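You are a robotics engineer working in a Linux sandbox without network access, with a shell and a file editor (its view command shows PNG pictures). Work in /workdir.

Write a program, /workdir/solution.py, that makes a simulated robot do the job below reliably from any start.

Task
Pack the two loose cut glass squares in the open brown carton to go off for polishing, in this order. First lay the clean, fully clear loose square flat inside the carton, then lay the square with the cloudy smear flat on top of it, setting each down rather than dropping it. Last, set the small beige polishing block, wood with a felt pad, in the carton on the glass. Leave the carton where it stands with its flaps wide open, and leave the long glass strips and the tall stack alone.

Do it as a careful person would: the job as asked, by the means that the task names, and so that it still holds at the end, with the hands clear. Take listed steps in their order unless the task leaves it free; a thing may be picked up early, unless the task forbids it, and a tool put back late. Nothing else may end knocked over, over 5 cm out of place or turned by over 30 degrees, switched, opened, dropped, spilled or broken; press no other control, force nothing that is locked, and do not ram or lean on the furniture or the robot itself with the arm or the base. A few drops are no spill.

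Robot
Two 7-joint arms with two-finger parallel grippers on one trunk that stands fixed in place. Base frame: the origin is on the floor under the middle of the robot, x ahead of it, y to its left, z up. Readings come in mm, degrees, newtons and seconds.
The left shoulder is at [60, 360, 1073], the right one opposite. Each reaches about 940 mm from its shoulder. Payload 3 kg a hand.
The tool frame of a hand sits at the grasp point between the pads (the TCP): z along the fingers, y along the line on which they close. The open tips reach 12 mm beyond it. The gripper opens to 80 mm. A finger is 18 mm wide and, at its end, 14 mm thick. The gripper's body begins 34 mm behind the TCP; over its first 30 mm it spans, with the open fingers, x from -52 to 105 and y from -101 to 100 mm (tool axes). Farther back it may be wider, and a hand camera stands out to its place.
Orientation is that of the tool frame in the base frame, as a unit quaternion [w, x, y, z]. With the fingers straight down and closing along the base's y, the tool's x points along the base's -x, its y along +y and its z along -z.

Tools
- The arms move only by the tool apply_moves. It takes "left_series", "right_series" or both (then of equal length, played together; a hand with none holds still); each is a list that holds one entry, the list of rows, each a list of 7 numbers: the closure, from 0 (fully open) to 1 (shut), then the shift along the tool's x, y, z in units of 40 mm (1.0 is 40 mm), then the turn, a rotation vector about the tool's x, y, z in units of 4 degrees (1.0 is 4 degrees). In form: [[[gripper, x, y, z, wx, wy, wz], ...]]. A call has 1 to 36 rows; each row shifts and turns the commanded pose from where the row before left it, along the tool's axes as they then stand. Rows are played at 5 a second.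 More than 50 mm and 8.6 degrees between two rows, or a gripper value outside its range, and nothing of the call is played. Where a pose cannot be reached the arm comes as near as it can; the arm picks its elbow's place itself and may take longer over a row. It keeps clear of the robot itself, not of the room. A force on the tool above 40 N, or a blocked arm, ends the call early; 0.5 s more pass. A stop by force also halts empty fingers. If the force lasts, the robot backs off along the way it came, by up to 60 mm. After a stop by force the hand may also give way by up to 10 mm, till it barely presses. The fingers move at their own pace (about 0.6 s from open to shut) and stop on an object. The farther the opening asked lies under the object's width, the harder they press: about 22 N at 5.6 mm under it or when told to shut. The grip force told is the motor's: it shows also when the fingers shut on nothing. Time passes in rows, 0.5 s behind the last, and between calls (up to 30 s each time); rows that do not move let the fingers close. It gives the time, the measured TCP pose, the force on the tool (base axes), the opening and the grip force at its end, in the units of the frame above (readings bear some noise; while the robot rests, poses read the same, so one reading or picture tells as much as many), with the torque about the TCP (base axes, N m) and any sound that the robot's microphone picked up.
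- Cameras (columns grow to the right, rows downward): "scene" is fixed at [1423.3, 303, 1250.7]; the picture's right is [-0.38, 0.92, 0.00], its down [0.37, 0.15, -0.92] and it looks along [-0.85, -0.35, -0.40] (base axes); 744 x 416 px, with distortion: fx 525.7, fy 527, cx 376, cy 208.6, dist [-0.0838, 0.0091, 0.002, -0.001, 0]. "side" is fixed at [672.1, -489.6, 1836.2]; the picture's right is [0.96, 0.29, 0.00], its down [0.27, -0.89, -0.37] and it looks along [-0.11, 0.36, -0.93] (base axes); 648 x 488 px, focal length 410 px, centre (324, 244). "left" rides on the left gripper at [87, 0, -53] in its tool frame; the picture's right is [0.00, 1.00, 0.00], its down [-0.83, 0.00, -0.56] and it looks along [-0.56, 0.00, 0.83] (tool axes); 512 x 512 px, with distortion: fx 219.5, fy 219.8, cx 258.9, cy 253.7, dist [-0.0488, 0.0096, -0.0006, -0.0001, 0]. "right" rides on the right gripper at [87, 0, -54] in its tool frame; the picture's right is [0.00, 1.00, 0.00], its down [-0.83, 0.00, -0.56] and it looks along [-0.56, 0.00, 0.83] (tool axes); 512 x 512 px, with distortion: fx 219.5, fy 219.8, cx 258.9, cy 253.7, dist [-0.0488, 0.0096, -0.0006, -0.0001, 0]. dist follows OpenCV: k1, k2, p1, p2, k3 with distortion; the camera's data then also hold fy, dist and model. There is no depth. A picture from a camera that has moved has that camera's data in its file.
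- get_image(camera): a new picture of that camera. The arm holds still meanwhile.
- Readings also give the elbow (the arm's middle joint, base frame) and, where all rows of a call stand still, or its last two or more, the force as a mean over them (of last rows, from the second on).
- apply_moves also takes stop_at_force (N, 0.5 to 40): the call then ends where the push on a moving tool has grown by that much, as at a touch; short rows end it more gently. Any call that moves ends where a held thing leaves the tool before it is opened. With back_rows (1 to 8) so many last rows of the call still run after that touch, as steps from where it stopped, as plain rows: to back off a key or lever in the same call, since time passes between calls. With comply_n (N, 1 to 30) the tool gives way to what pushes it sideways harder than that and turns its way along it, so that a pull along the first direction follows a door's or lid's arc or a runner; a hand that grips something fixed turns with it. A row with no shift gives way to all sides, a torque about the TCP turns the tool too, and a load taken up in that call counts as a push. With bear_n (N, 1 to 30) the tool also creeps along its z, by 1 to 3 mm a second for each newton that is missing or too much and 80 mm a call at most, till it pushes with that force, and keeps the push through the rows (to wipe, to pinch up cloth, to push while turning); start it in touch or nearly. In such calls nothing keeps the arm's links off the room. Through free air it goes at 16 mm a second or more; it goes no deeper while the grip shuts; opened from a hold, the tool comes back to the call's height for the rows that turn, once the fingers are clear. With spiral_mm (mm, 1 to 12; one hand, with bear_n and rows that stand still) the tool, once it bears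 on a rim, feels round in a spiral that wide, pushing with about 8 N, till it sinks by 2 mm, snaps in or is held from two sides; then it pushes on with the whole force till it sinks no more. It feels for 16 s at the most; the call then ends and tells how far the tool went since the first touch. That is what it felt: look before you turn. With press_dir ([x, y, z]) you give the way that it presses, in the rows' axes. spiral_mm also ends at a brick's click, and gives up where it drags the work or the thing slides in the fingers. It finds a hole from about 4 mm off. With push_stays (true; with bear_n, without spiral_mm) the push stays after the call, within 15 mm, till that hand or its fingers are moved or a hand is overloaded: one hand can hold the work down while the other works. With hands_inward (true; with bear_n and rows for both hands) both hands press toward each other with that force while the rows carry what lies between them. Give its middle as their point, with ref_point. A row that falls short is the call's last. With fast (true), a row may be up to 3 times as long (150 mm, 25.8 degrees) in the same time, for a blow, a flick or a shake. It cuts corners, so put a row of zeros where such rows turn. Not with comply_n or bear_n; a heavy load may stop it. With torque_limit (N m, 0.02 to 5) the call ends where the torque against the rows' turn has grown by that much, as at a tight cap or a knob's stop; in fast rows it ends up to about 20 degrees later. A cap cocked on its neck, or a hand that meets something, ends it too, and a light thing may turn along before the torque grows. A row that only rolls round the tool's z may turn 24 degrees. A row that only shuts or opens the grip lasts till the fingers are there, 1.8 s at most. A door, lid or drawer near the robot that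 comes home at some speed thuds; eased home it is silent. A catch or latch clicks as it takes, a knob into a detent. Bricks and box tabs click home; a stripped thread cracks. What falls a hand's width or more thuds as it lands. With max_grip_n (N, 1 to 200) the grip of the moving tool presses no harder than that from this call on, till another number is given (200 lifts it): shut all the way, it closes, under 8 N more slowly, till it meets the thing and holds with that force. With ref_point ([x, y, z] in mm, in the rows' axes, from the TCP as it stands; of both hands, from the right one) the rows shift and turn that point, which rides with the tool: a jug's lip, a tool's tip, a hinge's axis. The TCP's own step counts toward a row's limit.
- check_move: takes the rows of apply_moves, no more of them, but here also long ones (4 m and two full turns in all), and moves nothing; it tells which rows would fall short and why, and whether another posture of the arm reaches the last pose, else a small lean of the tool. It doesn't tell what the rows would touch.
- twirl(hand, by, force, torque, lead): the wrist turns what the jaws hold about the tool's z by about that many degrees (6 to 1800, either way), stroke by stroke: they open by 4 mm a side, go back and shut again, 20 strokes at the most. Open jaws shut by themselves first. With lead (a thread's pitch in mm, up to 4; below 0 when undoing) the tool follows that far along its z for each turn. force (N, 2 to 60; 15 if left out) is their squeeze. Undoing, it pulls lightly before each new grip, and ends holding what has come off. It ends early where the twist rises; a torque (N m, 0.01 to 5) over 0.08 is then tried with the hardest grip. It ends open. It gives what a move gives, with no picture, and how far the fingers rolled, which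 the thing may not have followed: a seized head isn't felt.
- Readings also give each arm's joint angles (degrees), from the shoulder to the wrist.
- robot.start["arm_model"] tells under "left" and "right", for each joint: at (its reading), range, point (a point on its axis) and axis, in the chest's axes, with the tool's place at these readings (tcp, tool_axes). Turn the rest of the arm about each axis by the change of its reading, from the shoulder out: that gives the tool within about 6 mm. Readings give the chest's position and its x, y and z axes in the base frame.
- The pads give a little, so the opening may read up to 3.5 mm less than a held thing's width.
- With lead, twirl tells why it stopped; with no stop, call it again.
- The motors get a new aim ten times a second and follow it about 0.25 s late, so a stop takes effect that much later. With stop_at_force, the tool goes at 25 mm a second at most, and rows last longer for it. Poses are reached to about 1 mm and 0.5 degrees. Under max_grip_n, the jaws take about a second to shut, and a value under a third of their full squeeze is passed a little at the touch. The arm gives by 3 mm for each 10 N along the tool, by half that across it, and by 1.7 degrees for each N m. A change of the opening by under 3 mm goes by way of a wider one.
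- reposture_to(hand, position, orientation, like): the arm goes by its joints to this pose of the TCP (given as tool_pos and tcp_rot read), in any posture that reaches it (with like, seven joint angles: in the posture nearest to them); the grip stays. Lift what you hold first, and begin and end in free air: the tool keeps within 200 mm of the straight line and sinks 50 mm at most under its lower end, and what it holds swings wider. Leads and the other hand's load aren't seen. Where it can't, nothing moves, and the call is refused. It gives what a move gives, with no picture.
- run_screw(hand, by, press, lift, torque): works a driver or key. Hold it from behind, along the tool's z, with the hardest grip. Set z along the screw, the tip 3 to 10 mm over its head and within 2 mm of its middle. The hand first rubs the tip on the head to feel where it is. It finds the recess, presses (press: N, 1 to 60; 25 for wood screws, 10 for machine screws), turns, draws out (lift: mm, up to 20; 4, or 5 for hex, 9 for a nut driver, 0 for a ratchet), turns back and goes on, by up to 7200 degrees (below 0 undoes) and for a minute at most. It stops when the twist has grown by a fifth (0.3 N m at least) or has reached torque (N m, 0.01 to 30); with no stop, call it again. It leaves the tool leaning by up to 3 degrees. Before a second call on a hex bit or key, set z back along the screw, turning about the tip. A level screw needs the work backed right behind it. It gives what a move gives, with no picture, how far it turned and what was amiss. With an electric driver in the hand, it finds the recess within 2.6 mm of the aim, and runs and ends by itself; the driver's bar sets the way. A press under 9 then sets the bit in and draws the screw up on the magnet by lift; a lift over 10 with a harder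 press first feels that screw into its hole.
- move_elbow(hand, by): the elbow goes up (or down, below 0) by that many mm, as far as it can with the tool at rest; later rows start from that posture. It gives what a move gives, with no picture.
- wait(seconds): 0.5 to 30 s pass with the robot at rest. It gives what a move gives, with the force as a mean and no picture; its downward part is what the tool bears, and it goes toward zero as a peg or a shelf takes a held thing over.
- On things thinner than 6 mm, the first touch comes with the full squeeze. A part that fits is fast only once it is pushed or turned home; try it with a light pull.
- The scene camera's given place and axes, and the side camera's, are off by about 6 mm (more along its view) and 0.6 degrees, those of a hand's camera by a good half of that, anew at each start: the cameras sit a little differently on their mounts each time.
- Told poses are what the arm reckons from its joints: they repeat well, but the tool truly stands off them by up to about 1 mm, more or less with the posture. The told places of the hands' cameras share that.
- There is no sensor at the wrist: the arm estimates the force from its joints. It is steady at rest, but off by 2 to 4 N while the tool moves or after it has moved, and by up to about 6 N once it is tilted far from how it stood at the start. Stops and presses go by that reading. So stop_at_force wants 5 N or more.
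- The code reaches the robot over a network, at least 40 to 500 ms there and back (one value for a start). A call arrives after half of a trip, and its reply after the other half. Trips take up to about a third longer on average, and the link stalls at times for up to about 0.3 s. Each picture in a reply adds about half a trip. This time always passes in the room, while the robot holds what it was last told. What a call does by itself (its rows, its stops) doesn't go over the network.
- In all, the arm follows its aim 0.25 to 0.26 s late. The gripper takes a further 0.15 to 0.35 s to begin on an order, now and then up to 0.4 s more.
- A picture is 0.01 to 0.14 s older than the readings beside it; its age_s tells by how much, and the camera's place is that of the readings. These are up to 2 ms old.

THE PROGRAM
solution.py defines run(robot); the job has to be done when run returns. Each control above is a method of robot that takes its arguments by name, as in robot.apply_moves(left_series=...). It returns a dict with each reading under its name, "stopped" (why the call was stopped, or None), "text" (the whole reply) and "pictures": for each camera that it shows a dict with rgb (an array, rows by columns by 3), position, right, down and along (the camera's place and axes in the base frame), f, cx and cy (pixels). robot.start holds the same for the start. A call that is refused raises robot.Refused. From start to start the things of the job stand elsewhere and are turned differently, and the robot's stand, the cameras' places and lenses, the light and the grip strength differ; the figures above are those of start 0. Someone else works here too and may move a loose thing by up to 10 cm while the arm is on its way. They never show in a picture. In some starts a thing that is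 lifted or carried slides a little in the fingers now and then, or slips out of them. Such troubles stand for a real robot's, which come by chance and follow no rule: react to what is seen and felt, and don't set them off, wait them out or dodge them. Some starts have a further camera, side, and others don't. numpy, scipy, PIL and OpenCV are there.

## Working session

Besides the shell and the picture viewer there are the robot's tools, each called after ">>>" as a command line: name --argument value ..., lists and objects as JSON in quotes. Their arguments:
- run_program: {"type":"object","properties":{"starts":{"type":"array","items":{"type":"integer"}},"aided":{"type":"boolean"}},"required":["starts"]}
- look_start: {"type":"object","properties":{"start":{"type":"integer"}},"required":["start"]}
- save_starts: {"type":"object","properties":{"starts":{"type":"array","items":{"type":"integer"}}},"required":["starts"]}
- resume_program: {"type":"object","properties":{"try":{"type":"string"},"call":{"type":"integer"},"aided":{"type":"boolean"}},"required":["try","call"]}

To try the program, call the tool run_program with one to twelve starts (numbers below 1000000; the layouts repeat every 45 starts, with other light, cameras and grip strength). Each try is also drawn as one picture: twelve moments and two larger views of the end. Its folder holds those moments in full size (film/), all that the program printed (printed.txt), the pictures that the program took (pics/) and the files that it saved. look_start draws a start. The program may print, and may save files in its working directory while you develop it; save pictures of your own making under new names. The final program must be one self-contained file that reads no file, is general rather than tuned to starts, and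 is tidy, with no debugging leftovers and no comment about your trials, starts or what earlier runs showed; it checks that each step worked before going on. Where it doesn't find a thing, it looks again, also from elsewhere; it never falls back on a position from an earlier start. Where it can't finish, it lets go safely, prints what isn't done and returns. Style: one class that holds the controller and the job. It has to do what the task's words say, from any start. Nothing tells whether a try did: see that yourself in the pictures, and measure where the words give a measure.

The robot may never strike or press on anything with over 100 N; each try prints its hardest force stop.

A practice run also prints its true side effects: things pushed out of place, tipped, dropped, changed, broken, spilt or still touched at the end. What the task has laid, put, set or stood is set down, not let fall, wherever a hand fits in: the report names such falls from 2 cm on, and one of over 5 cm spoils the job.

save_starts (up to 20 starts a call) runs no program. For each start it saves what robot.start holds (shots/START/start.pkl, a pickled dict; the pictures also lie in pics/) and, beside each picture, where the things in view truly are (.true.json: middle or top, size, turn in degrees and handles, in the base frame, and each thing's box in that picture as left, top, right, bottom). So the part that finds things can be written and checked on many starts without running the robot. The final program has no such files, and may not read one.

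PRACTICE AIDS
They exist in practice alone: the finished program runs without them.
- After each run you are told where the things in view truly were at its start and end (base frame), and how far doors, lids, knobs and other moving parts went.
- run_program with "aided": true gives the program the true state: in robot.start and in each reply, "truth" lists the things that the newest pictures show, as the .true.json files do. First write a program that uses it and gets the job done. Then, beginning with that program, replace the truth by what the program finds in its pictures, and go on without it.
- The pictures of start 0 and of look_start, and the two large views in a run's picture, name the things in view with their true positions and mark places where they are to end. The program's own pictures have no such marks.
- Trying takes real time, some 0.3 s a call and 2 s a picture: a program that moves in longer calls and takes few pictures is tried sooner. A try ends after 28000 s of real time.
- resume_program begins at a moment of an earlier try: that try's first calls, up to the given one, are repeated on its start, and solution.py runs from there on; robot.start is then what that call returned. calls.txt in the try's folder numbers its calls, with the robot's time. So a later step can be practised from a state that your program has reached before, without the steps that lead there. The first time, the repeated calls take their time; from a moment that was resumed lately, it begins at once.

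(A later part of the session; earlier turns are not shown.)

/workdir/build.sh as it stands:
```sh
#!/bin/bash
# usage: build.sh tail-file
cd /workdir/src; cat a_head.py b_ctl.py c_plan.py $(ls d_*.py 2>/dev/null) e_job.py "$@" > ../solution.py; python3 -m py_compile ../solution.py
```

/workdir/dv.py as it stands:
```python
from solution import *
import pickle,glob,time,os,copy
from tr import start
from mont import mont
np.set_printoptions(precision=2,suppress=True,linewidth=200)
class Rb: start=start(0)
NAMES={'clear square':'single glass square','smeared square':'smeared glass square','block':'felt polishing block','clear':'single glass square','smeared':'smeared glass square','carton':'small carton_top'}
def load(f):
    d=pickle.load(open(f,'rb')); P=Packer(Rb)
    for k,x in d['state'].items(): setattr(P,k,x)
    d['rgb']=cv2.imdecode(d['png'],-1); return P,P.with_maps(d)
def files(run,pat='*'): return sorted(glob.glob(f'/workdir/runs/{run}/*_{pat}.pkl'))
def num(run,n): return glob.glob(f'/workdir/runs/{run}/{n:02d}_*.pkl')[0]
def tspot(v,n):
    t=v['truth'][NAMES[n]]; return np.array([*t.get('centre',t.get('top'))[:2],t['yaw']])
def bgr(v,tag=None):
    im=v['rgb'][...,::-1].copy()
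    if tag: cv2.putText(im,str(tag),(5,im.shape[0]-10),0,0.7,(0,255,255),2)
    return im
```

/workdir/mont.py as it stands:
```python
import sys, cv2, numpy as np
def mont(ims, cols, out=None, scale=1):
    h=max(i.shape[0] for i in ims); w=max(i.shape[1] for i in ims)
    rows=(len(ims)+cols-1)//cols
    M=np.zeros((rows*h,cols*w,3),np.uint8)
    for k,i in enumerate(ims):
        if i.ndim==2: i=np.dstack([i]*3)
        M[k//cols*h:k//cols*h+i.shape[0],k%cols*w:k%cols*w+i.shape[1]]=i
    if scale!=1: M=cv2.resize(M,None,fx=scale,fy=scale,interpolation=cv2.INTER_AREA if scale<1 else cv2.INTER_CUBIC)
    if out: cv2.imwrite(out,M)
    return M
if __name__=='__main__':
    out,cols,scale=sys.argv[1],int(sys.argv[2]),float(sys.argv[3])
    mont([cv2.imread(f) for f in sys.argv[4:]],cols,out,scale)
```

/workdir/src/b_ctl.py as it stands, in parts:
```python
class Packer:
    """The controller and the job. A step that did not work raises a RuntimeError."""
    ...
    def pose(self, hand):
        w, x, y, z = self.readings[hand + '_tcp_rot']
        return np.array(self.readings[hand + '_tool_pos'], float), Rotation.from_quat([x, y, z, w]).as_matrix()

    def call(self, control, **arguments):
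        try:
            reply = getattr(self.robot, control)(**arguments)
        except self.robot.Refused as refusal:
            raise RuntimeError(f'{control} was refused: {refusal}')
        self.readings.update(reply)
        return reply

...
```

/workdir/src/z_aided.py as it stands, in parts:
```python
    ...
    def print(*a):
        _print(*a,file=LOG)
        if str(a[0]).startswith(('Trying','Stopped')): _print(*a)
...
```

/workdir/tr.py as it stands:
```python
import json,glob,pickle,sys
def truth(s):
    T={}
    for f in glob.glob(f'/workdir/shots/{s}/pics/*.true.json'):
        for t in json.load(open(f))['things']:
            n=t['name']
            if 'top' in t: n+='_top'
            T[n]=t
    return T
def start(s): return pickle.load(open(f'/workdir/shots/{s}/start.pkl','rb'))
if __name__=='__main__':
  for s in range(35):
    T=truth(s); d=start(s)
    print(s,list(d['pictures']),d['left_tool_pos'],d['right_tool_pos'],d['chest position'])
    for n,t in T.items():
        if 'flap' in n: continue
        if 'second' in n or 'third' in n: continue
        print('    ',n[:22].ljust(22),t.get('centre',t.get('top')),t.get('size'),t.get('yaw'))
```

>>> run_program --starts '[45,46,48,49,59,66]' --aided true

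```text
start 45: the program ran to its end; ended at 355 s after 148 calls; force stops 2, the hardest at 40 N; side effects: none; picture: runs/021_start45/film.png
truly, at the start (base frame, mm): single glass square middle [614.0, -262.0, 802.0], turned -36.0 degrees; small carton top [863.0, 113.0, 804.0], turned 36.0 degrees; smeared glass square middle [564.0, -499.0, 802.0], turned -70.0 degrees; felt polishing block middle [734.0, 287.0, 815.0], turned 80.0 degrees; carton back flap middle [806.0, 191.0, 886.0], turned to 150.0 degrees (shut 0.0, open 150.0); first square of the single glass strip middle [552.0, -47.0, 802.0], turned -91.0 degrees; second square of the single glass strip middle [661.0, -49.0, 802.0], turned -91.0 degrees; small carton middle [863.0, 113.0, 835.0], turned 36.0 degrees; third square of the single glass strip middle [770.0, -51.0, 802.0], turned -91.0 degrees; first square of the left glass strip middle [806.0, -388.0, 802.0], turned -90.0 degrees; carton front flap middle [920.0, 35.0, 886.0], turned to 150.0 degrees (shut 0.0, open 150.0)
truly, at the end (base frame, mm): single glass square middle [876.0, 123.0, 806.0], turned 36.0 degrees; small carton top [864.0, 113.0, 804.0], turned 36.0 degrees; smeared glass square middle [878.0, 122.0, 811.0], turned -54.0 degrees; felt polishing block middle [860.0, 111.0, 829.0], turned -38.0 degrees; carton back flap middle [807.0, 191.0, 886.0], turned to 150.0 degrees (shut 0.0, open 150.0); first square of the single glass strip middle [552.0, -47.0, 802.0], turned -91.0 degrees; second square of the single glass strip middle [661.0, -49.0, 802.0], turned -91.0 degrees; first square of the middle glass strip middle [806.0, -498.0, 802.0], turned -90.0 degrees; first square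 of the left glass strip middle [806.0, -388.0, 802.0], turned -90.0 degrees
truly, parts that move: carton back flap turns from 0 (shut) to 150 (open) degrees: 150 at the start, 150 to 150 on the way, 150 at the end; carton front flap turns from 0 (shut) to 150 (open) degrees: 150 at the start, 150 to 150 on the way, 150 at the end
Trying again, as the right arm was stopped in row 5 (right hand): the force on the tool passed its limit at 40 N (the readings are from after the stop); the commanded pose is now the measured one.
Trying again, as the right arm was stopped in row 5 (right hand): the force on the tool passed its limit at 40 N (the readings are from after the stop); the commanded pose is now the measured one.

start 46: the program ran to its end; ended at 282 s after 106 calls; force stops 0; side effects: none; picture: runs/021_start46/film.png
truly, at the start (base frame, mm): single glass square middle [794.0, -119.0, 802.0], turned -32.0 degrees; small carton top [869.0, 339.0, 804.0], turned 158.0 degrees; smeared glass square middle [675.0, -331.0, 802.0], turned -8.0 degrees; felt polishing block middle [662.0, 340.0, 815.0], turned -79.0 degrees; first square of the single glass strip middle [602.0, 53.0, 802.0], turned -91.0 degrees; carton back flap middle [834.0, 249.0, 886.0], turned to 150.0 degrees (shut 0.0, open 150.0); second square of the single glass strip middle [711.0, 51.0, 802.0], turned -91.0 degrees; small carton middle [869.0, 339.0, 835.0], turned 158.0 degrees; third square of the single glass strip middle [820.0, 49.0, 802.0], turned -91.0 degrees
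truly, at the end (base frame, mm): single glass square middle [885.0, 333.0, 806.0], turned -22.0 degrees; small carton top [870.0, 339.0, 804.0], turned 159.0 degrees; smeared glass square middle [884.0, 333.0, 811.0], turned -22.0 degrees; felt polishing block middle [860.0, 331.0, 829.0], turned -111.0 degrees; first square of the single glass strip middle [602.0, 53.0, 802.0], turned -91.0 degrees; second square of the single glass strip middle [711.0, 51.0, 802.0], turned -91.0 degrees; carton back flap middle [835.0, 249.0, 886.0], turned to 150.0 degrees (shut 0.0, open 150.0)
truly, parts that move: carton back flap turns from 0 (shut) to 150 (open) degrees: 150 at the start, 150 to 150 on the way, 150 at the end; carton front flap turns from 0 (shut) to 150 (open) degrees: 150 at the start, 150 to 150 on the way, 150 at the end
Stopped, as the left hand fell short of [ 854.  323. 1071.]. Not packed: block.

start 48: the program ran to its end; ended at 448 s after 136 calls; force stops 0; side effects: none; picture: runs/021_start48/film.png
truly, at the start (base frame, mm): single glass square middle [730.0, -243.0, 802.0], turned -58.0 degrees; small carton top [889.0, 190.0, 804.0], turned -10.0 degrees; smeared glass square middle [600.0, -407.0, 802.0], turned -168.0 degrees; felt polishing block middle [859.0, 336.0, 815.0], turned -44.0 degrees; first square of the single glass strip middle [552.0, -47.0, 802.0], turned -91.0 degrees; second square of the single glass strip middle [661.0, -49.0, 802.0], turned -91.0 degrees; carton front flap middle [873.0, 95.0, 886.0], turned to 150.0 degrees (shut 0.0, open 150.0); third square of the single glass strip middle [770.0, -51.0, 802.0], turned -91.0 degrees; first square of the left glass strip middle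 [806.0, -388.0, 802.0], turned -90.0 degrees; carton back flap middle [905.0, 285.0, 886.0], turned to 150.0 degrees (shut 0.0, open 150.0)
truly, at the end (base frame, mm): single glass square middle [905.0, 185.0, 806.0], turned -100.0 degrees; small carton top [890.0, 190.0, 804.0], turned -10.0 degrees; smeared glass square middle [905.0, 185.0, 811.0], turned 170.0 degrees; felt polishing block middle [859.0, 336.0, 815.0], turned -44.0 degrees; first square of the single glass strip middle [552.0, -47.0, 802.0], turned -91.0 degrees; second square of the single glass strip middle [661.0, -49.0, 802.0], turned -91.0 degrees; first square of the middle glass strip middle [806.0, -498.0, 802.0], turned -90.0 degrees; first square of the left glass strip middle [806.0, -388.0, 802.0], turned -90.0 degrees; carton front flap middle [874.0, 95.0, 886.0], turned to 150.0 degrees (shut 0.0, open 150.0)
truly, parts that move: carton front flap turns from 0 (shut) to 150 (open) degrees: 150 at the start, 150 to 150 on the way, 150 at the end; carton back flap turns from 0 (shut) to 150 (open) degrees: 150 at the start, 150 to 150 on the way, 150 at the end
Trying again, as the block could not be reached.
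Stopped, as the left hand fell short of [ 853.  385. 1037.]. Not packed: block.

start 49: the program ran to its end; ended at 283 s after 109 calls; force stops 0; side effects: none; picture: runs/021_start49/film.png
truly, at the start (base frame, mm): single glass square middle [621.0, -205.0, 802.0], turned 169.0 degrees; small carton top [846.0, 314.0, 804.0], turned 151.0 degrees; smeared glass square middle [583.0, -488.0, 802.0], turned 139.0 degrees; felt polishing block middle [647.0, 493.0, 815.0], turned 85.0 degrees; first square of the single glass strip middle [552.0, 3.0, 802.0], turned -91.0 degrees; second square of the single glass strip middle [661.0, 1.0, 802.0], turned -91.0 degrees; carton back flap middle [799.0, 230.0, 886.0], turned to 150.0 degrees (shut 0.0, open 150.0); third square of the single glass strip middle [770.0, -1.0, 802.0], turned -91.0 degrees; first square of the left glass strip middle [806.0, -338.0, 802.0], turned -90.0 degrees
truly, at the end (base frame, mm): single glass square middle [860.0, 305.0, 806.0], turned 151.0 degrees; small carton top [847.0, 313.0, 804.0], turned 151.0 degrees; smeared glass square middle [861.0, 306.0, 811.0], turned 151.0 degrees; felt polishing block middle [846.0, 301.0, 829.0], turned -120.0 degrees; first square of the single glass strip middle [552.0, 3.0, 802.0], turned -91.0 degrees; carton back flap middle [800.0, 229.0, 886.0], turned to 150.0 degrees (shut 0.0, open 150.0); second square of the single glass strip middle [661.0, 1.0, 802.0], turned -91.0 degrees; first square of the middle glass strip middle [806.0, -448.0, 802.0], turned -90.0 degrees; first square of the right glass strip middle [807.0, -558.0, 802.0], turned -90.0 degrees; first square of the left glass strip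 middle [806.0, -338.0, 802.0], turned -90.0 degrees; third square of the single glass strip middle [770.0, -1.0, 802.0], turned -91.0 degrees
truly, parts that move: carton back flap turns from 0 (shut) to 150 (open) degrees: 150 at the start, 150 to 150 on the way, 150 at the end; carton front flap turns from 0 (shut) to 150 (open) degrees: 150 at the start, 150 to 150 on the way, 150 at the end

start 59: the program ran to its end; ended at 575 s after 169 calls; force stops 0; side effects: none; picture: runs/021_start59/film.png
truly, at the start (base frame, mm): single glass square middle [730.0, -138.0, 802.0], turned -86.0 degrees; small carton top [966.0, 296.0, 804.0], turned -18.0 degrees; smeared glass square middle [675.0, -409.0, 802.0], turned -149.0 degrees; felt polishing block middle [885.0, 452.0, 815.0], turned 59.0 degrees; first square of the single glass strip middle [553.0, 53.0, 802.0], turned -91.0 degrees; second square of the single glass strip middle [661.0, 51.0, 802.0], turned -91.0 degrees; first square of the left glass strip middle [806.0, -288.0, 802.0], turned -90.0 degrees; third square of the single glass strip middle [770.0, 49.0, 802.0], turned -91.0 degrees
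truly, at the end (base frame, mm): single glass square middle [983.0, 290.0, 806.0], turned -107.0 degrees; small carton top [968.0, 294.0, 804.0], turned -17.0 degrees; smeared glass square middle [983.0, 291.0, 811.0], turned 163.0 degrees; felt polishing block middle [963.0, 307.0, 829.0], turned 10.0 degrees; first square of the single glass strip middle [553.0, 53.0, 802.0], turned -91.0 degrees; second square of the single glass strip middle [661.0, 51.0, 802.0], turned -91.0 degrees; first square of the middle glass strip middle [806.0, -398.0, 802.0], turned -90.0 degrees; first square of the right glass strip middle [807.0, -508.0, 802.0], turned -90.0 degrees; third square of the single glass strip middle [770.0, 49.0, 802.0], turned -91.0 degrees
truly, parts that move: carton front flap turns from 0 (shut) to 150 (open) degrees: 150 at the start, 150 to 150 on the way, 150 at the end; carton back flap turns from 0 (shut) to 150 (open) degrees: 150 at the start, 150 to 150 on the way, 150 at the end
Trying again, as the block could not be reached.
Trying again, as the left arm was stopped in row 12 (left hand): the held thing left the tool; the commanded pose is now the measured one.

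start 66: the program ran to its end; ended at 333 s after 128 calls; force stops 0; side effects: none; picture: runs/021_start66/film.png
truly, at the start (base frame, mm): single glass square middle [605.0, -219.0, 802.0], turned 35.0 degrees; small carton top [929.0, 244.0, 804.0], turned -133.0 degrees; smeared glass square middle [676.0, -448.0, 802.0], turned -57.0 degrees; felt polishing block middle [708.0, 344.0, 815.0], turned -86.0 degrees; carton front flap middle [858.0, 309.0, 886.0], turned to 150.0 degrees (shut 0.0, open 150.0); first square of the single glass strip middle [552.0, 3.0, 802.0], turned -91.0 degrees; second square of the single glass strip middle [661.0, 1.0, 802.0], turned -91.0 degrees; first square of the left glass strip middle [806.0, -338.0, 802.0], turned -90.0 degrees; third square of the single glass strip middle [770.0, -1.0, 802.0], turned -91.0 degrees; small carton middle [929.0, 244.0, 835.0], turned -133.0 degrees; first square of the middle glass strip middle [806.0, -448.0, 802.0], turned -90.0 degrees
truly, at the end (base frame, mm): single glass square middle [943.0, 258.0, 806.0], turned 46.0 degrees; small carton top [932.0, 247.0, 804.0], turned -134.0 degrees; smeared glass square middle [940.0, 261.0, 811.0], turned -44.0 degrees; felt polishing block middle [921.0, 240.0, 829.0], turned 162.0 degrees; first square of the single glass strip middle [552.0, 3.0, 802.0], turned -91.0 degrees; second square of the single glass strip middle [661.0, 1.0, 802.0], turned -91.0 degrees; first square of the middle glass strip middle [806.0, -448.0, 802.0], turned -90.0 degrees; carton front flap middle [862.0, 313.0, 886.0], turned to 150.0 degrees (shut 0.0, open 150.0); first square of the right glass strip middle [807.0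, -558.0, 802.0], turned -90.0 degrees; first square of the left glass strip middle [806.0, -338.0, 802.0], turned -90.0 degrees; third square of the single glass strip middle [770.0, -1.0, 802.0], turned -91.0 degrees
truly, parts that move: carton front flap turns from 0 (shut) to 150 (open) degrees: 150 at the start, 150 to 150 on the way, 150 at the end; carton back flap turns from 0 (shut) to 150 (open) degrees: 150 at the start, 150 to 150 on the way, 150 at the end
```

```bash
cd /workdir; grep -v '^\(pack_\|stand\|lower\|withd\|plan\|grip\)' runs/021_start45/log.txt | head -50; echo ======; sed -n '/^setting/,$p' runs/021_start46/log.txt | cut -c1-200
```

```text
   fit carton find_carton 0.18 [-0.3 -0.2  0. ] # 6
   fit block find_block 0.33 [ 0.7 -0.7  0.5] # 6
survey top 799.3 edge 500 carton [-0.3 -0.2  0. ] block [ 0.7 -0.7  0.5] [array([ 0.5, -1.1, -0.3]), array([ 0.1, -0.1,  0.1])] 5
   fit carton carton_in 0.32 [-0.2  0.3  0. ] # 9
square clear square [ 614.3 -262.5   53.8] err [ 0.3 -0.5 -0.2] expected [ 614.5 -263.1   53.7] # 10
touch plan [ 614.3 -262.5   53.8] [ 580.  -200.2   80.2] yaw -36 pitch 0 st 495
   touch z 817.3 [-2.3, 0.0, 2.9]
   there [ 1.1  2.4 13.6 14.1] [ 0.7 -1.2  0.1] # 11
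   drag z 817.2 [2.3, -5.0, 12.6]
square clear square [ 578.8 -206.5   72.3] err [ 0.8 -0.5  0.3] expected [ 580.  -200.2   80.2] # 12
touch plan [ 578.8 -206.5   72.3] [ 515.5 -206.5   72.3] yaw -0 pitch 0 st 465
   touch z 817.1 [-2.6, -1.6, 1.0]
   there [ 1.2  1.3 11.7 14.6] [ 1.1 -0.2  0.1] # 13
   drag z 817.1 [4.9, 0.6, 12.3]
square clear square [ 517.2 -207.4   72.4] err [ 0.2 -0.4  0.4] expected [ 515.5 -206.5   72.3] # 14
   fit carton carton_in 0.15 [ 0.1  0.5 -0.2] # 16
   fit carton carton_in 0.32 [-1.   0.8 -0.3] # 18
   there [ 6.3  7.5 11.9 14. ] [-0.4  0.3  0. ] # 18
PACKED clear square True [0, [804.0, 809.0]]
square smeared square [ 564.4 -499.6   20. ] err [ 0.4 -0.6  0. ] expected [ 564.1 -499.1   20.1] # 19
touch plan [ 564.4 -499.6   20. ] [ 580. -270.  -10.] yaw 75 pitch 0 st 456
   touch z 817.4 [-0.6, 0.2, 2.8]
   there [ 0.5  4.1  5.2 11.9] [-1.2  0.   1. ] # 20
   STOP slide stopped in row 5 (right hand): the force on the tool passed its limit at 40 N (the reading
Trying again, as the right arm was stopped in row 5 (right hand): the force on the tool passed its limit at 40 N (the readings are from after the stop); the commanded pose is now the measured one.
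   fit carton carton_in 0.32 [-0.9  0.7 -0.3] # 21
   there [ 7.1 10.5 13.2 14.8] [307.8 619.7  16.3] # 21
PACKED smeared square False [0, [800.0, 805.0]]
   fit carton carton_in 0.35 [-0.4  0.5 -0.1] # 22
   there [ 7.5 11.4 12.6 15. ] [308.2 620.1  15.3] # 22
PACKED smeared square False [0, [800.0, 805.0]]
square smeared square [ 568.4 -497.5   19.5] err [ 0.4 -0.5 -0.5] expected [ 564.4 -499.6   20. ] # 23
touch plan [ 568.4 -497.5   19.5] [ 580.  -270.   -10.8] yaw 76 pitch 0 st 458
   touch z 817.2 [0.0, 0.8, 2.8]
   there [ 0.8  4.   5.3 12.5] [-0.5  0.3 -0.5] # 24
   STOP slide stopped in row 5 (right hand): the force on the tool passed its limit at 40 N (the reading
Trying again, as the right arm was stopped in row 5 (right hand): the force on the tool passed its limit at 40 N (the readings are from after the stop); the commanded pose is now the measured one.
   fit carton carton_in 0.33 [-0.7  0.5 -0.2] # 25
   there [ 7.  10.5 12.3 15. ] [307.4 619.6  16.1] # 25
PACKED smeared square False [0, [800.0, 805.0]]
   fit carton carton_in 0.35 [-0.9  0.4 -0.1] # 26
   there [ 6.6 11.7 13.9 15. ] [307.3 619.4  15.7] # 26
PACKED smeared square False [0, [800.0, 805.0]]
square smeared square [ 568.2 -496.9   20. ] err [0.2 0.1 0. ] expected [ 568.4 -497.5   19.5] # 27
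touch plan [ 568.2 -496.9   20. ] [ 580.  -270.    -9.8] yaw 76 pitch 0 st 457
   touch z 817.2 [-1.1, 2.9, 1.0]
   there [ 0.8  4.2  4.9 12.6] [-0.3  1.  -1.6] # 28
   drag z 817.1 [1.7, -5.1, 14.7]
square smeared square [ 575.5 -271.8   80.4] err [ 0.5 -0.8  0.4] expected [ 580.  -270.    -9.8] # 29
touch plan [ 575.5 -271.8   80.4] [ 516.6 -271.8   80.4] yaw 0 pitch 0 st 448
======
setting 2.6 None [  5.4   3.2   4.5  -5.5 -10.4 268.1   0.    0.   -1.    0.7]
   fit block find_block 0.38 [ 0.9 -0.5  0.7] # 26
setting 2.6 [662.9 339.5 -78.3] [  7.    3.4   4.   -6.  -11.1 270.5  -0.1   0.   -1.7   3.5]
   fit block is_there 0.45 [ 0.3 -1.6 -0.1] # 27
pack_   t 253 inhand [ 7.1 -0.7 13.1] yaw -79.0 tilt 0 [800.0, 830.0] carton [ 0.3 -0.9  0.3] op 79.9 st 523
pack_   t 255 inhand [ 7.1 -0.5 12.7] yaw -79.0 tilt 0 [800.0, 830.0] carton [ 0.3 -0.9  0.3] op 54.6 st 523
pack_   t 260 inhand [ 6.5 -0.2 17. ] yaw -111.0 tilt 4 [887.0, 924.0] carton [ 0.3 -0.9  0.3] op 54.5 st 706
pack_   t 264 inhand [ 6.  -0.3 16.8] yaw -111.0 tilt 4 [814.0, 850.0] carton [ 0.3 -0.9  0.3] op 54.5 st 706
pack_ T t 267 inhand [ 7.4 -0.1 15.9] yaw -111.0 tilt 0 [814.0, 844.0] carton [0.3 0.1 0.3] op 54.5 st 706
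pack_   t 269 inhand [ 7.   0.  15.6] yaw -111.0 tilt 0 [814.0, 844.0] carton [0.3 0.1 0.3] op 63.5 st 706
pack_   t 272 inhand [-1.4  2.  91.8] yaw -111.0 tilt 0 [814.0, 844.0] carton [0.3 0.1 0.3] op 63.5 st 707
    withdraw left hand out of reach, approached as far as the arm can: row 9 (row 9: the arm is stretched; short by 15.0 mm and 0.0 degrees)
   SHORT withdraw left [ 854.5  322.7 1070.5] [ 852.7  323.9 1027.1] [-5.6, 65.7, 36.1, 25.6, -36.1, 92.1, -101.7]
Stopped, as the left hand fell short of [ 854.  323. 1071.]. Not packed: block.
end t 281.4 calls 106
```

```bash
cd /workdir; sed -n '/^setting/,$p' runs/021_start48/log.txt | cut -c1-160; echo =====; sed -n '/^setting/,$p' runs/021_start59/log.txt | cut -c1-160
```

```text
setting 10.5 None [-14.5   1.3  11.7 -15.9   1.1 235.    5.6   2.1  -0.3   1.1]
   fit block find_block 0.42 [ 0.5 -0.9  0.1] # 28
setting 144.9 [859.5 335.1 -43.9] [-11.1   4.9   2.6 -12.5  -1.7 235.7   9.7   5.4  -1.3  -0.7]
   touch z 845.1 [-1.0, -1.0, 0.9]
   fit block is_there 0.00 [  6.  -10.1 -14.6] # 29
   fit block find_block 0.38 [ 0.2 -1.6 -0.3] # 30
setting 147.2 [859.2 334.4 -44.3] [-17.7   5.    4.5 -15.3  -1.5 237.8   8.8   5.4  -0.9   5. ]
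   touch z 845.2 [-1.2, -1.0, -0.2]
   fit block is_there 0.00 [  5.7 -10.8 -14.9] # 31
   fit block find_block 0.37 [ 0.7 -2.3  0. ] # 32
setting 150.2 [859.7 333.7 -44. ] [-13.2   5.    3.1 -14.3   0.3 123.9  10.   -5.3  -2.3   3.6]
   touch z 845.3 [-1.4, -1.2, 0.0]
   fit block is_there 0.00 [  6.2 -11.5 -14.6] # 33
   fit block find_block 0.37 [ 0.3 -1.5 -1. ] # 34
setting 147.5 [859.3 334.5 -45. ] [-12.5   5.    3.  -14.3  -1.9 235.5   9.5   4.9  -1.1  -0.3]
   touch z 845.1 [-0.5, 0.4, -0.3]
   fit block is_there 0.00 [  5.7 -10.7 -15.7] # 35
   fit block find_block 0.37 [ 1.5 -1.8 -0.2] # 36
setting 147.9 [860.5 334.2 -44.2] [-15.5   5.2   3.3 -13.5   1.2 238.   10.2   5.3  -7.9  -2. ]
   touch z 845.0 [0.5, -0.8, 0.3]
   fit block is_there 0.00 [  6.9 -11.  -14.9] # 37
Trying again, as the block could not be reached.
    withdraw left hand out of reach, approached as far as the arm can: row 7 (row 7: the arm is stretched; short by 7.0 mm and 0.0 degrees)
   SHORT withdraw left [ 852.8  384.6 1037.4] [851.1 370.7 976.1] [-14.7, 69.1, 21.7, 27.8, 11.9, 88.6, 82.0]
Stopped, as the left hand fell short of [ 853.  385. 1037.]. Not packed: block.
end t 448.3 calls 136
=====
setting 22.6 None [ 30.7   1.4  43.9  -7.8  12.8 201.  -17.3   4.7   4.1   0.1]
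   fit block find_block 0.46 [ 0.3 -1.5  0.1] # 28
setting 82.8 [885.3 450.5  59.1] [-32.    1.   28.3 -17.9  -3.4 243.3  28.8   9.6  -0.9  -0.1]
   fit block find_block 0.37 [ 1.4 -1.8  0.3] # 29
setting 186.1 [959.4 460.2  57.3] [ 32.    1.   50.  -11.9 -17.  165.4 -20.9  -1.7  -0.8  -0.6]
   touch z 848.3 [-0.8, -0.2, 0.6]
   fit block is_there 0.07 [-2.1  0.4 -1.4] # 30
   fit block find_block 0.36 [ 0.4 -0.9  1. ] # 31
setting 191.7 [959.4 461.1  58. ] [ 31.9   1.   47.5 -10.9 -16.9 163.2 -19.4  -2.6   0.5   0.3]
   touch z 848.0 [-0.7, -0.5, 1.9]
   fit block is_there 0.08 [ 2.4 -3.1  5.3] # 32
   fit block find_block 0.36 [ 1.  -1.8  0.3] # 33
setting 187.5 [960.  460.2  57.3] [ 32.    1.   50.  -11.4  16.5 196.9 -19.6   3.2  -0.4  -0.9]
   touch z 847.9 [0.6, 0.8, 1.8]
   fit block is_there 0.08 [-0.7 -0.4 -0.9] # 34
   fit block find_block 0.36 [ 0.7 -1.6 -1. ] # 35
setting 189.4 [960.7 460.4  57. ] [ 32.    1.   50.   -2.4  12.8 202.3 -17.5   6.3  -1.5  -2.4]
   touch z 848.4 [-0.4, -0.2, 1.4]
   fit block is_there 0.11 [-3.3  2.2 -6.4] # 36
   drag z 848.1 [2.5, -0.3, 4.9]
Trying again, as the block could not be reached.
withd   t 465 inhand [-98.5 -65.  193.8] yaw 53.0 tilt 0 [800.0, 830.0] carton [ 1.   1.3 -0.4] op 79.8 st 591
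   fit carton carton_in 0.31 [-1.1 -0.3  0.4] # 37
   there [12.5 12.7 14.7 15. ] [ 138.  -207.4   20.2] # 37
PACKED block False [0, [800.0, 830.0]]
   fit carton carton_in 0.33 [-1.4 -0.3  0.3] # 38
   there [12.6 13.1 13.3 14.9] [ 137.8 -207.8   20. ] # 38
PACKED block False [0, [800.0, 830.0]]
setting 22.0 None [ 32.    3.5  43.   -9.7  13.4 199.1 -19.1   3.6  -2.3  -2.1]
   fit block find_block 0.44 [ 1.2 -1.2  0.3] # 39
setting 22.2 [845.2 496.8  53.3] [ 32.    5.   45.   -9.8  14.6 198.8 -20.6   3.6  -3.4  -6.4]
   fit block is_there 0.44 [-0.4 -0.3 -0.5] # 40
pack_   t 506 inhand [15.6 -1.5 29.6] yaw 53.0 tilt 0 [800.0, 830.0] carton [ 1.4  0.3 -0.3] op 79.8 st 614
pack_   t 508 inhand [16.4  0.1 30.3] yaw 54.0 tilt 0 [800.0, 830.0] carton [ 1.4  0.3 -0.3] op 54.7 st 614
   STOP pack_block stopped in row 12 (left hand): the held thing left the tool; the commanded pose is now the
Trying again, as the left arm was stopped in row 12 (left hand): the held thing left the tool; the commanded pose is now the measured one.
   fit carton carton_in 0.33 [-0.9 -0.5  0.4] # 41
   there [12.2 12.5 14.4 14.8] [ 174.3 -171.7   27.4] # 41
PACKED block False [0, [800.0, 830.0]]
   fit carton carton_in 0.34 [-1.4 -0.   0.3] # 42
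   there [12.3 12.7 12.7 15. ] [ 173.8 -171.5   27.8] # 42
PACKED block False [0, [800.0, 830.0]]
setting 22.4 None [ 30.7   3.5  44.7  -6.   12.3 202.7 -18.8   4.9   1.6  -3.9]
   fit block find_block 0.47 [ 0.7 -0.8  0.9] # 43
setting 22.4 [808.7 461.2  46.9] [ 30.7   3.5  44.7  -6.   12.3 202.7 -18.8   4.9   1.6  -3.9]
   fit block is_there 0.45 [-0.7  0.3  0.3] # 44
pack_   t 546 inhand [13.9 -2.  30. ] yaw 46.0 tilt 0 [800.0, 830.0] carton [ 1.4  0.  -0.3] op 79.8 st 566
pack_   t 548 inhand [14.5  0.3 30.2] yaw 47.0 tilt 0 [800.0, 830.0] carton [ 1.4  0.  -0.3] op 54.7 st 566
pack_   t 553 inhand [14.2 -0.6 30.7] yaw 7.0 tilt 19 [893.0, 954.0] carton [ 1.4  0.  -0.3] op 54.7 st 713
pack_   t 557 inhand [14.6 -0.4 29.9] yaw 7.0 tilt 19 [818.0, 879.0] carton [ 1.4  0.  -0.3] op 54.7 st 711
pack_   t 559 inhand [14.4 -0.2 30.4] yaw 7.0 tilt 19 [814.0, 874.0] carton [ 1.4  0.  -0.3] op 54.7 st 712
pack_   t 562 inhand [ 6.  -0.8 41. ] yaw 10.0 tilt 0 [814.0, 844.0] carton [ 1.4  0.  -0.3] op 63.7 st 713
pack_   t 564 inhand [-29.6 -12.8 114. ] yaw 10.0 tilt 0 [814.0, 844.0] carton [ 1.4  0.  -0.3] op 63.7 st 713
   fit carton carton_in 0.32 [-0.9 -0.4  0.4] # 45
   there [ 3.5 12.9 13.3 14.6] [ 19.6 -16.6 -27.2] # 45
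PACKED block True [0, [814.0, 844.0]]
end t 574.4 calls 169
```

```bash
cd /workdir; grep -n "" runs/021_start45/calls.txt | sed -n '62,76p' | cut -c1-420; cat src/z_t2.py; ls runs | tail -20
```

```text
62:62 132.6 s apply_moves
63:63 133.8 s apply_moves
64:64 136.0 s apply_moves
65:65 136.1 s get_image
66:66 137.6 s apply_moves
67:67 140.4 s apply_moves
68:68 146.4 s apply_moves
69:69 146.5 s get_image
70:70 149.1 s apply_moves
71:71 149.2 s get_image
72:72 155.4 s apply_moves
73:73 159.6 s apply_moves
74:74 159.7 s get_image
75:75 164.8 s apply_moves
76:76 166.0 s apply_moves

import pickle
np.set_printoptions(precision=1, suppress=True, linewidth=220)
def run(robot):
    P=Packer(robot); P.top=800.; P.opening['right']=62
    def sq():
        r=P.call('get_image',camera='right'); t=[x for x in r['truth'] if x['name']=='smeared glass square'][0]; return np.array([*t['centre'][:2],t['yaw']])
    P.move('right',np.array([560,-499,900.]),DOWN)
    for yaw,op,d,step,depth in [(0,62,(0,60),6,6),(0,62,(0,60),3,6),(0,62,(0,-60),6,6),(0,62,(40,0),6,6),(90,62,(0,60),6,6),(90,62,(0,-60),6,6),(90,62,(-40,0),6,6),(45,62,(0,60),6,6),(0,20,(0,60),6,6),(0,62,(0,-60),6,3),(0,62,(0,60),6,3)]:
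        a=sq(); P.move('right',np.r_[a[:2],850],turn(Z,yaw)@DOWN,op); P.move('right',np.r_[a[:2],822],step=15); P.shift('right',-8*Z,step=1.5,stop_at_force=6)
        p=P.pose('right')[0]-depth*Z
        try: P.follow('right',[(p,None,None),(p+[*d,0],None,None)],step=step); r='ok'
        except RuntimeError as e: r=str(e)[18:36]
        R=P.readings; print(yaw,op,d,step,depth,r,'F',R['right_contact_force'],'T',R['right_ft_torque'],'op',R['right_opening'],end=' ')
        P.shift('right',70*Z); print('moved',sq()-a)
015_start45
016_start45
017_start45
017_start47
017_start71
017_start77
018_start71
019_start45
019_start59
019_start66
019_start71
019_start77
019_start78
020_start45
021_start45
021_start46
021_start48
021_start49
021_start59
021_start66
```

```bash
cd /workdir; cat > q1.py <<'E'
from dv import *
ims=[]
for run,n in (('021_start45',19),('021_start45',20),('021_start45',23),('021_start48',28),('021_start48',29),('021_start59',29),('021_start59',30),('021_start59',43)):
    P,v=load(num(run,n)); ims.append(bgr(v,f'{run[4:]} {n}'))
mont(ims,4,'v/a.png',0.9)
E
python3 q1.py
```

```text
(no output)
```

View /workdir/v/a.png

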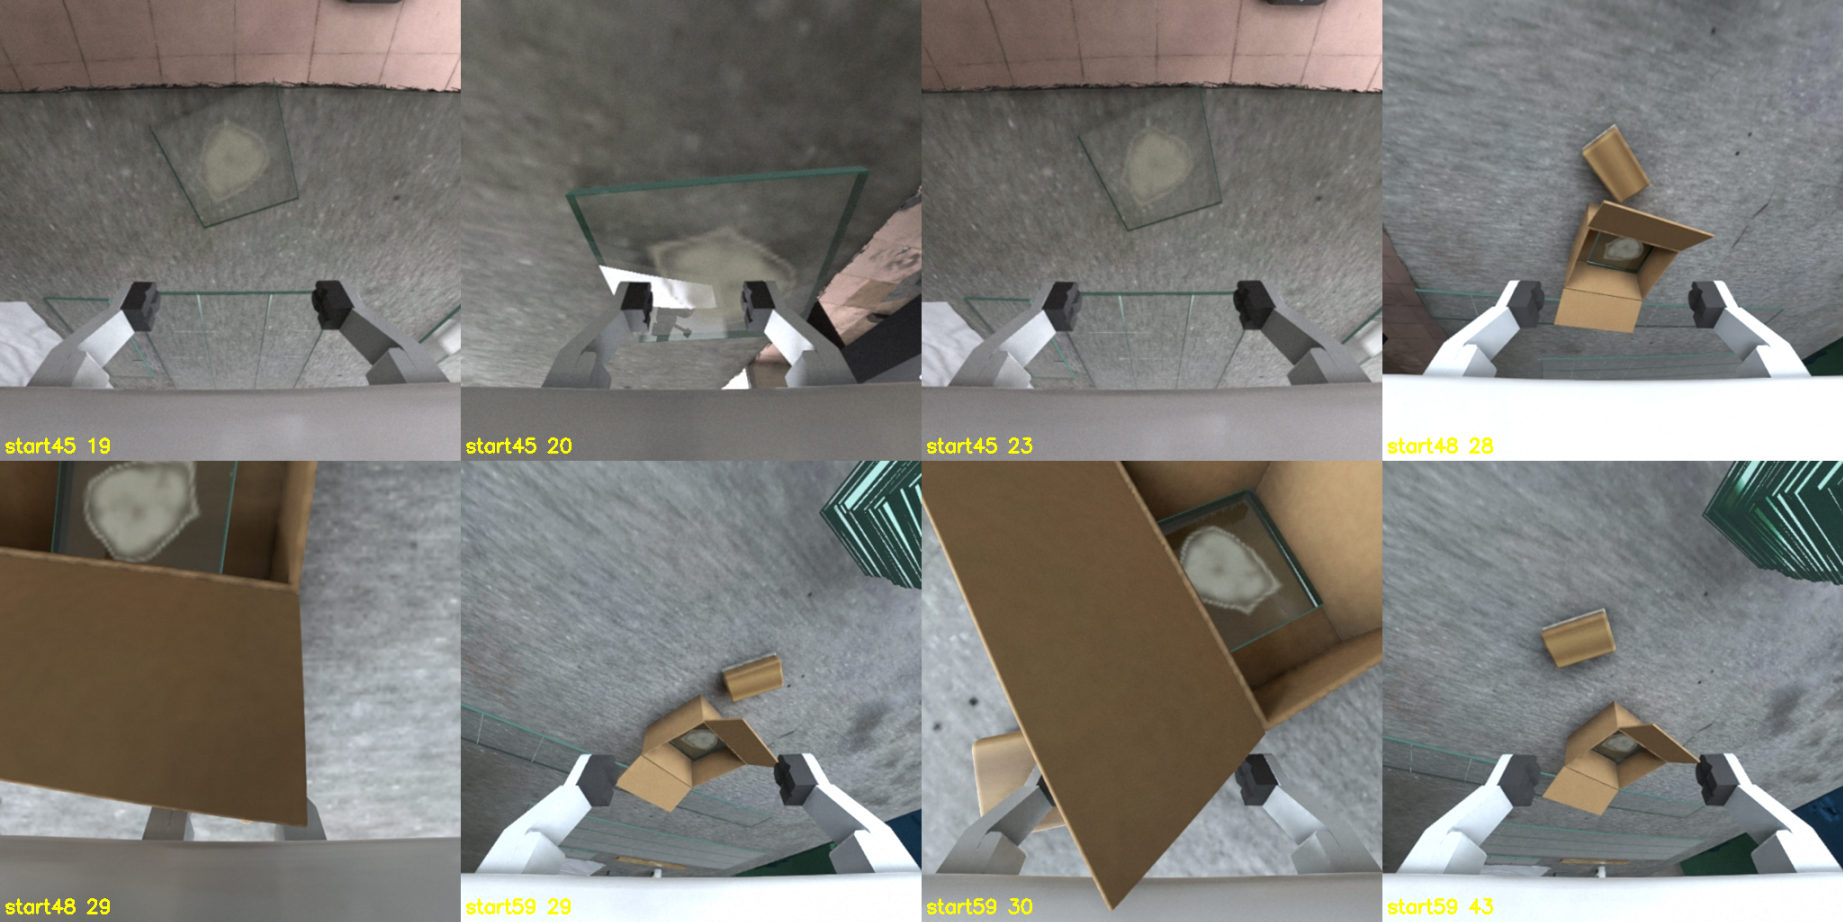

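```bash
cd /workdir; cat runs/020_start45/printed.txt; cat > src/z_t2.py <<'E'

import pickle
np.set_printoptions(precision=1, suppress=True, linewidth=220)
def run(robot):
    P=Packer(robot); P.top=800.; P.opening['right']=46
    def sq():
        t=[x for x in P.readings['truth'] if x['name']=='smeared glass square'][0]; return t['centre'],t['yaw'],t['tilt']
    def show(tag):
        R=P.readings; print(tag,'t',R['t'],R['right_tool_pos'],'F',R['right_contact_force'],'T',R['right_ft_torque'],'op',R['right_opening'],R['right_gripper_force'],sq(),R['right_joint angles'],R['stopped'] and R['stopped'][:20])
    p,A=P.pose('right'); show('start')
    rows=[[1-46/80,0,0,6/40,0,0,0]]
    P.call('apply_moves',right_series=[rows]); show('press')
    d=(np.array([0,5.5,0])@A/40).tolist()
    for n in (1,1,1,1,1,1,4,4,8):
        P.call('apply_moves',right_series=[[[1-46/80,*d,0,0,0.18]]*n]); show('drag%d'%n)
        if P.readings['stopped']: print(P.readings['text']); break
E
./build.sh z_t2.py
```

```text
0 62 (0, 60) 6 6 stopped in row 7 ( F [-2.1, 3.1, 1.7] T [-0.26, -0.12, -0.2] op 61.9 moved [ 1. 16.  0.]
0 62 (0, 60) 3 6 stopped in row 6 ( F [-0.9, 1.7, 1.7] T [-0.11, -0.08, 0.02] op 61.9 moved [2. 4. 0.]
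0 62 (0, -60) 6 6 ok F [-3.0, 1.5, 14.7] T [-0.07, 0.19, -0.24] op 61.9 moved [  2. -57.   1.]
0 62 (40, 0) 6 6 ok F [-6.7, 1.1, 16.6] T [-0.17, -0.18, -0.09] op 61.9 moved [40.  0.  0.]
90 62 (0, 60) 6 6 ok F [-3.0, 0.2, 12.6] T [-0.01, -0.25, -0.09] op 61.9 moved [ 1. 60.  0.]
90 62 (0, -60) 6 6 ok F [-1.6, 3.1, 13.2] T [0.07, 0.14, -0.17] op 61.9 moved [  0. -60.   0.]
90 62 (-40, 0) 6 6 ok F [4.2, 0.4, 12.1] T [0.14, 0.08, -0.11] op 60.9 moved [-35.   0.   0.]
45 62 (0, 60) 6 6 ok F [-2.7, -5.4, 15.5] T [0.12, -0.11, -0.04] op 61.1 moved [ 1. 58. -1.]
0 20 (0, 60) 6 6 ok F [-0.7, -1.2, 14.9] T [-0.01, -0.12, 0.0] op 20.2 moved [ 1. 59.  1.]
0 62 (0, -60) 6 3 stopped in row 4 ( F [-3.0, -0.1, 2.4] T [-0.01, -0.12, -0.06] op 61.9 moved [ 0. -1.  0.]
0 62 (0, 60) 6 3 stopped in row 7 ( F [-0.9, 0.8, 4.8] T [-0.04, -0.1, -0.15] op 61.9 moved [ 1. 16. -1.]
```

>>> resume_program --try "021_start45" --call 65 --aided true

```text
start 45: the program ran to its end; ended at 138 s after 3 calls; force stops 1, the hardest at 40 N; side effects: smeared is still touched; picture: runs/022_start45/film.png
truly, at the start (base frame, mm): single glass square middle [614.0, -262.0, 802.0], turned -36.0 degrees; small carton top [863.0, 113.0, 804.0], turned 36.0 degrees; smeared glass square middle [564.0, -499.0, 802.0], turned -70.0 degrees; felt polishing block middle [734.0, 287.0, 815.0], turned 80.0 degrees; carton back flap middle [806.0, 191.0, 886.0], turned to 150.0 degrees (shut 0.0, open 150.0); first square of the single glass strip middle [552.0, -47.0, 802.0], turned -91.0 degrees; second square of the single glass strip middle [661.0, -49.0, 802.0], turned -91.0 degrees; small carton middle [863.0, 113.0, 835.0], turned 36.0 degrees; third square of the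 single glass strip middle [770.0, -51.0, 802.0], turned -91.0 degrees; first square of the left glass strip middle [806.0, -388.0, 802.0], turned -90.0 degrees; carton front flap middle [920.0, 35.0, 886.0], turned to 150.0 degrees (shut 0.0, open 150.0)
truly, at the end (base frame, mm): single glass square middle [876.0, 123.0, 806.0], turned 36.0 degrees; small carton top [864.0, 113.0, 804.0], turned 36.0 degrees; smeared glass square middle [564.0, -497.0, 802.0], turned -70.0 degrees; felt polishing block middle [734.0, 287.0, 815.0], turned 80.0 degrees; first square of the middle glass strip middle [806.0, -498.0, 802.0], turned -90.0 degrees; first square of the left glass strip middle [806.0, -388.0, 802.0], turned -90.0 degrees; first square of the right glass strip middle [807.0, -608.0, 802.0], turned -90.0 degrees; second square of the middle glass strip middle [915.0, -497.0, 802.0], turned -90.0 degrees; second square of the left glass strip middle [915.0, -388.0, 802.0], turned -90.0 degrees; second square of the right glass strip middle [916.0, -607.0, 802.0], turned -90.0 degrees; first square of the short glass strip middle [824.0, -751.0, 802.0], turned -91.0 degrees; carton back flap middle [807.0, 191.0, 886.0], turned to 150.0 degrees (shut 0.0, open 150.0); first square of the single glass strip middle [552.0, -47.0, 802.0], turned -91.0 degrees; second square of the single glass strip middle [661.0, -49.0, 802.0], turned -91.0 degrees; second square of the short glass strip middle [933.0, -753.0, 802.0], turned -91.0 degrees; third square of the middle glass strip middle [1024.0, -497.0, 802.0], turned -90.0 degrees
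truly, parts that move: carton back flap turns from 0 (shut) to 150 (open) degrees: 150 at the start, 150 to 150 on the way, 150 at the end; carton front flap turns from 0 (shut) to 150 (open) degrees: 150 at the start, 150 to 150 on the way, 150 at the end
start t 136.1 [572.7, -494.4, 817.2] F [-0.6, 0.3, 3.2] T [0.0, -0.16, -0.08] op 46.0 0.0 ([564.0, -499.0, 802.0], -70.0, 0) [-11.6, 22.9, -2.9, 130.9, 2.7, 26.4, -121.9] None
press t 136.9 [572.9, -494.3, 817.2] F [-5.5, 1.9, 16.8] T [-0.04, 0.01, -0.11] op 46.2 0.9 ([564.0, -499.0, 802.0], -70.0, 0) [-11.5, 23.0, -2.9, 130.8, 2.6, 26.3, -121.7] None
drag1 t 137.7 [574.7, -491.1, 817.0] F [-1.6, -4.8, 13.1] T [-0.06, -0.17, -0.01] op 46.0 0.1 ([564.0, -497.0, 802.0], -70.0, 0) [-10.9, 23.0, -3.1, 130.8, 2.4, 26.3, -120.6] None
drag1 t 138.3 [574.9, -491.0, 817.0] F [-1.9, 3.3, 3.1] T [-0.31, -0.39, -0.08] op 46.0 0.1 ([564.0, -497.0, 802.0], -70.0, 0) [-11.1, 23.0, -2.9, 130.7, 2.5, 26.4, -120.8] stopped in row 1 (ri
t: 138.3
left_tool_pos: [500.4, 209.7, 1093.4]
left_tcp_rot: [0.0, -0.003, 1.0, -0.002]
left_contact_force: [-0.1, 0.2, 0.1]
left_ft_torque: [-0.1, 0.1, 0.06]
left_opening: 80.0
left_gripper_force: 0.1
left_joint angles: [-8.7, -16.9, 25.6, 131.8, 8.2, 63.7, 12.5]
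left_elbow: [45.2, 322.2, 1396.8]
right_tool_pos: [574.9, -491.0, 817.0]
right_tcp_rot: [0.001, 0.792, -0.611, 0.0]
right_contact_force: [-1.9, 3.3, 3.1]
right_ft_torque: [-0.31, -0.39, -0.08]
right_opening: 46.0
right_gripper_force: 0.1
right_joint angles: [-11.1, 23.0, -2.9, 130.7, 2.5, 26.4, -120.8]
right_elbow: [255.0, -402.0, 1331.9]
right joints allow a turn about the tool's z of: [280.0, -130.0]
chest position: [0.1, 0.0, 1072.7]
chest axes: [[1.0, 0.0, 0.0], [0.0, 1.0, -0.0001], [0.0, 0.0001, 1.0]]
stops so far: 1, the hardest at 40 N
stopped in row 1 (right hand): the force on the tool passed its limit at 40 N (the readings are from after the stop); the commanded pose is now the measured one
```

```bash
cd /workdir; cat > src/z_t2.py <<'E'

import pickle
np.set_printoptions(precision=1, suppress=True, linewidth=220)
def run(robot):
    P=Packer(robot); P.top=800.; P.opening['right']=46
    def sq():
        t=[x for x in P.readings['truth'] if x['name']=='smeared glass square'][0]; return t['centre'][:2],t['foot_top_z']
    def show(tag):
        R=P.readings; print(tag,R['right_tool_pos'],'F',R['right_contact_force'],'T',R['right_ft_torque'],R['right_opening'],sq(),R['stopped'] and R['stopped'][:20])
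    p,A=P.pose('right')
    rows=[[1-46/80,0,0,6/40,0,0,0]]
    P.call('apply_moves',right_series=[rows]); show('press')
    d=(np.array([0,1,0])@A/40).tolist()
    for n in range(16):
        P.call('apply_moves',right_series=[[[1-46/80,*d,0,0,0]]]); show('drag%d'%n)
        if P.readings['stopped']: break
    P.call('get_image',camera='right'); show('end')
E
./build.sh z_t2.py
```

```text
(no output)
```

>>> resume_program --try "021_start45" --call 65 --aided true

```text
start 45: the program ran to its end; ended at 150 s after 18 calls; force stops 0; side effects: smeared is still touched; picture: runs/023_start45/film.png
truly, at the start (base frame, mm): single glass square middle [614.0, -262.0, 802.0], turned -36.0 degrees; small carton top [863.0, 113.0, 804.0], turned 36.0 degrees; smeared glass square middle [564.0, -499.0, 802.0], turned -70.0 degrees; felt polishing block middle [734.0, 287.0, 815.0], turned 80.0 degrees; carton back flap middle [806.0, 191.0, 886.0], turned to 150.0 degrees (shut 0.0, open 150.0); first square of the single glass strip middle [552.0, -47.0, 802.0], turned -91.0 degrees; second square of the single glass strip middle [661.0, -49.0, 802.0], turned -91.0 degrees; small carton middle [863.0, 113.0, 835.0], turned 36.0 degrees; third square of the single glass strip middle [770.0, -51.0, 802.0], turned -91.0 degrees; first square of the left glass strip middle [806.0, -388.0, 802.0], turned -90.0 degrees; carton front flap middle [920.0, 35.0, 886.0], turned to 150.0 degrees (shut 0.0, open 150.0)
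truly, at the end (base frame, mm): single glass square middle [876.0, 123.0, 806.0], turned 36.0 degrees; small carton top [864.0, 113.0, 804.0], turned 36.0 degrees; smeared glass square middle [563.0, -492.0, 802.0], turned -70.0 degrees; felt polishing block middle [734.0, 287.0, 815.0], turned 80.0 degrees; first square of the middle glass strip middle [806.0, -498.0, 802.0], turned -90.0 degrees; first square of the left glass strip middle [806.0, -388.0, 802.0], turned -90.0 degrees; first square of the right glass strip middle [807.0, -608.0, 802.0], turned -90.0 degrees; second square of the middle glass strip middle [915.0, -497.0, 802.0], turned -90.0 degrees; second square of the left glass strip middle [915.0, -388.0, 802.0], turned -90.0 degrees; second square of the right glass strip middle [916.0, -607.0, 802.0], turned -90.0 degrees; first square of the short glass strip middle [824.0, -751.0, 802.0], turned -91.0 degrees; carton back flap middle [807.0, 191.0, 886.0], turned to 150.0 degrees (shut 0.0, open 150.0); first square of the single glass strip middle [552.0, -47.0, 802.0], turned -91.0 degrees; second square of the single glass strip middle [661.0, -49.0, 802.0], turned -91.0 degrees; third square of the middle glass strip middle [1024.0, -497.0, 802.0], turned -90.0 degrees
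truly, parts that move: carton back flap turns from 0 (shut) to 150 (open) degrees: 150 at the start, 150 to 150 on the way, 150 at the end; carton front flap turns from 0 (shut) to 150 (open) degrees: 150 at the start, 150 to 150 on the way, 150 at the end
press [572.8, -494.1, 817.0] F [-5.3, 1.8, 16.4] T [-0.05, 0.01, -0.14] 46.2 ([564.0, -499.0], [800.0, 805.0]) None
drag0 [572.8, -494.1, 817.0] F [-4.1, -0.6, 15.5] T [-0.05, 0.0, -0.1] 46.2 ([564.0, -499.0], [800.0, 805.0]) None
drag1 [573.5, -493.9, 817.0] F [-0.5, -0.5, 6.0] T [-0.03, -0.2, -0.11] 46.2 ([564.0, -499.0], [800.0, 805.0]) None
drag2 [574.0, -493.6, 817.0] F [-3.0, -4.1, 14.1] T [-0.19, -0.09, -0.07] 46.0 ([564.0, -499.0], [800.0, 805.0]) None
drag3 [574.5, -493.1, 817.1] F [-1.8, -4.3, 16.2] T [-0.15, -0.12, -0.02] 46.4 ([564.0, -499.0], [800.0, 805.0]) None
drag4 [574.8, -491.8, 817.0] F [-1.4, -3.5, 13.1] T [-0.18, -0.04, -0.08] 46.0 ([564.0, -498.0], [800.0, 805.0]) None
drag5 [575.1, -490.4, 817.1] F [-1.4, -5.5, 12.7] T [-0.02, 0.02, -0.07] 46.2 ([564.0, -497.0], [800.0, 805.0]) None
drag6 [574.9, -489.9, 817.1] F [-1.3, -3.7, 12.2] T [-0.08, -0.03, -0.07] 46.0 ([564.0, -497.0], [800.0, 805.0]) None
drag7 [574.8, -488.0, 817.3] F [-0.2, -0.6, 5.8] T [0.03, -0.02, -0.18] 46.0 ([564.0, -495.0], [800.0, 805.0]) None
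drag8 [574.5, -486.9, 817.0] F [-1.3, -2.1, 14.6] T [-0.08, 0.11, -0.08] 46.2 ([564.0, -495.0], [800.0, 805.0]) None
drag9 [574.4, -486.6, 817.0] F [-0.1, -3.7, 13.5] T [-0.12, 0.17, -0.04] 46.0 ([563.0, -495.0], [800.0, 805.0]) None
drag10 [574.7, -485.3, 817.0] F [-1.1, -4.7, 15.5] T [-0.03, 0.16, -0.05] 46.0 ([563.0, -494.0], [800.0, 805.0]) None
drag11 [575.1, -483.6, 817.1] F [1.3, -4.2, 13.1] T [-0.17, 0.16, -0.1] 46.2 ([563.0, -493.0], [800.0, 805.0]) None
drag12 [574.7, -483.1, 817.1] F [0.3, -3.7, 12.9] T [-0.23, 0.1, -0.02] 46.0 ([563.0, -493.0], [800.0, 805.0]) None
drag13 [574.3, -481.4, 817.1] F [-0.7, -1.8, 13.4] T [-0.29, 0.15, -0.03] 46.0 ([563.0, -492.0], [800.0, 805.0]) None
drag14 [574.9, -480.6, 817.1] F [0.0, -2.0, 11.5] T [-0.18, 0.01, -0.14] 46.0 ([563.0, -492.0], [800.0, 805.0]) None
drag15 [574.7, -479.8, 817.2] F [2.0, -1.8, 11.5] T [-0.36, 0.16, -0.07] 45.8 ([563.0, -492.0], [800.0, 805.0]) None
end [574.7, -479.8, 817.2] F [2.0, -1.8, 11.5] T [-0.36, 0.16, -0.07] 45.8 ([563.0, -492.0], [800.0, 805.0]) None
```

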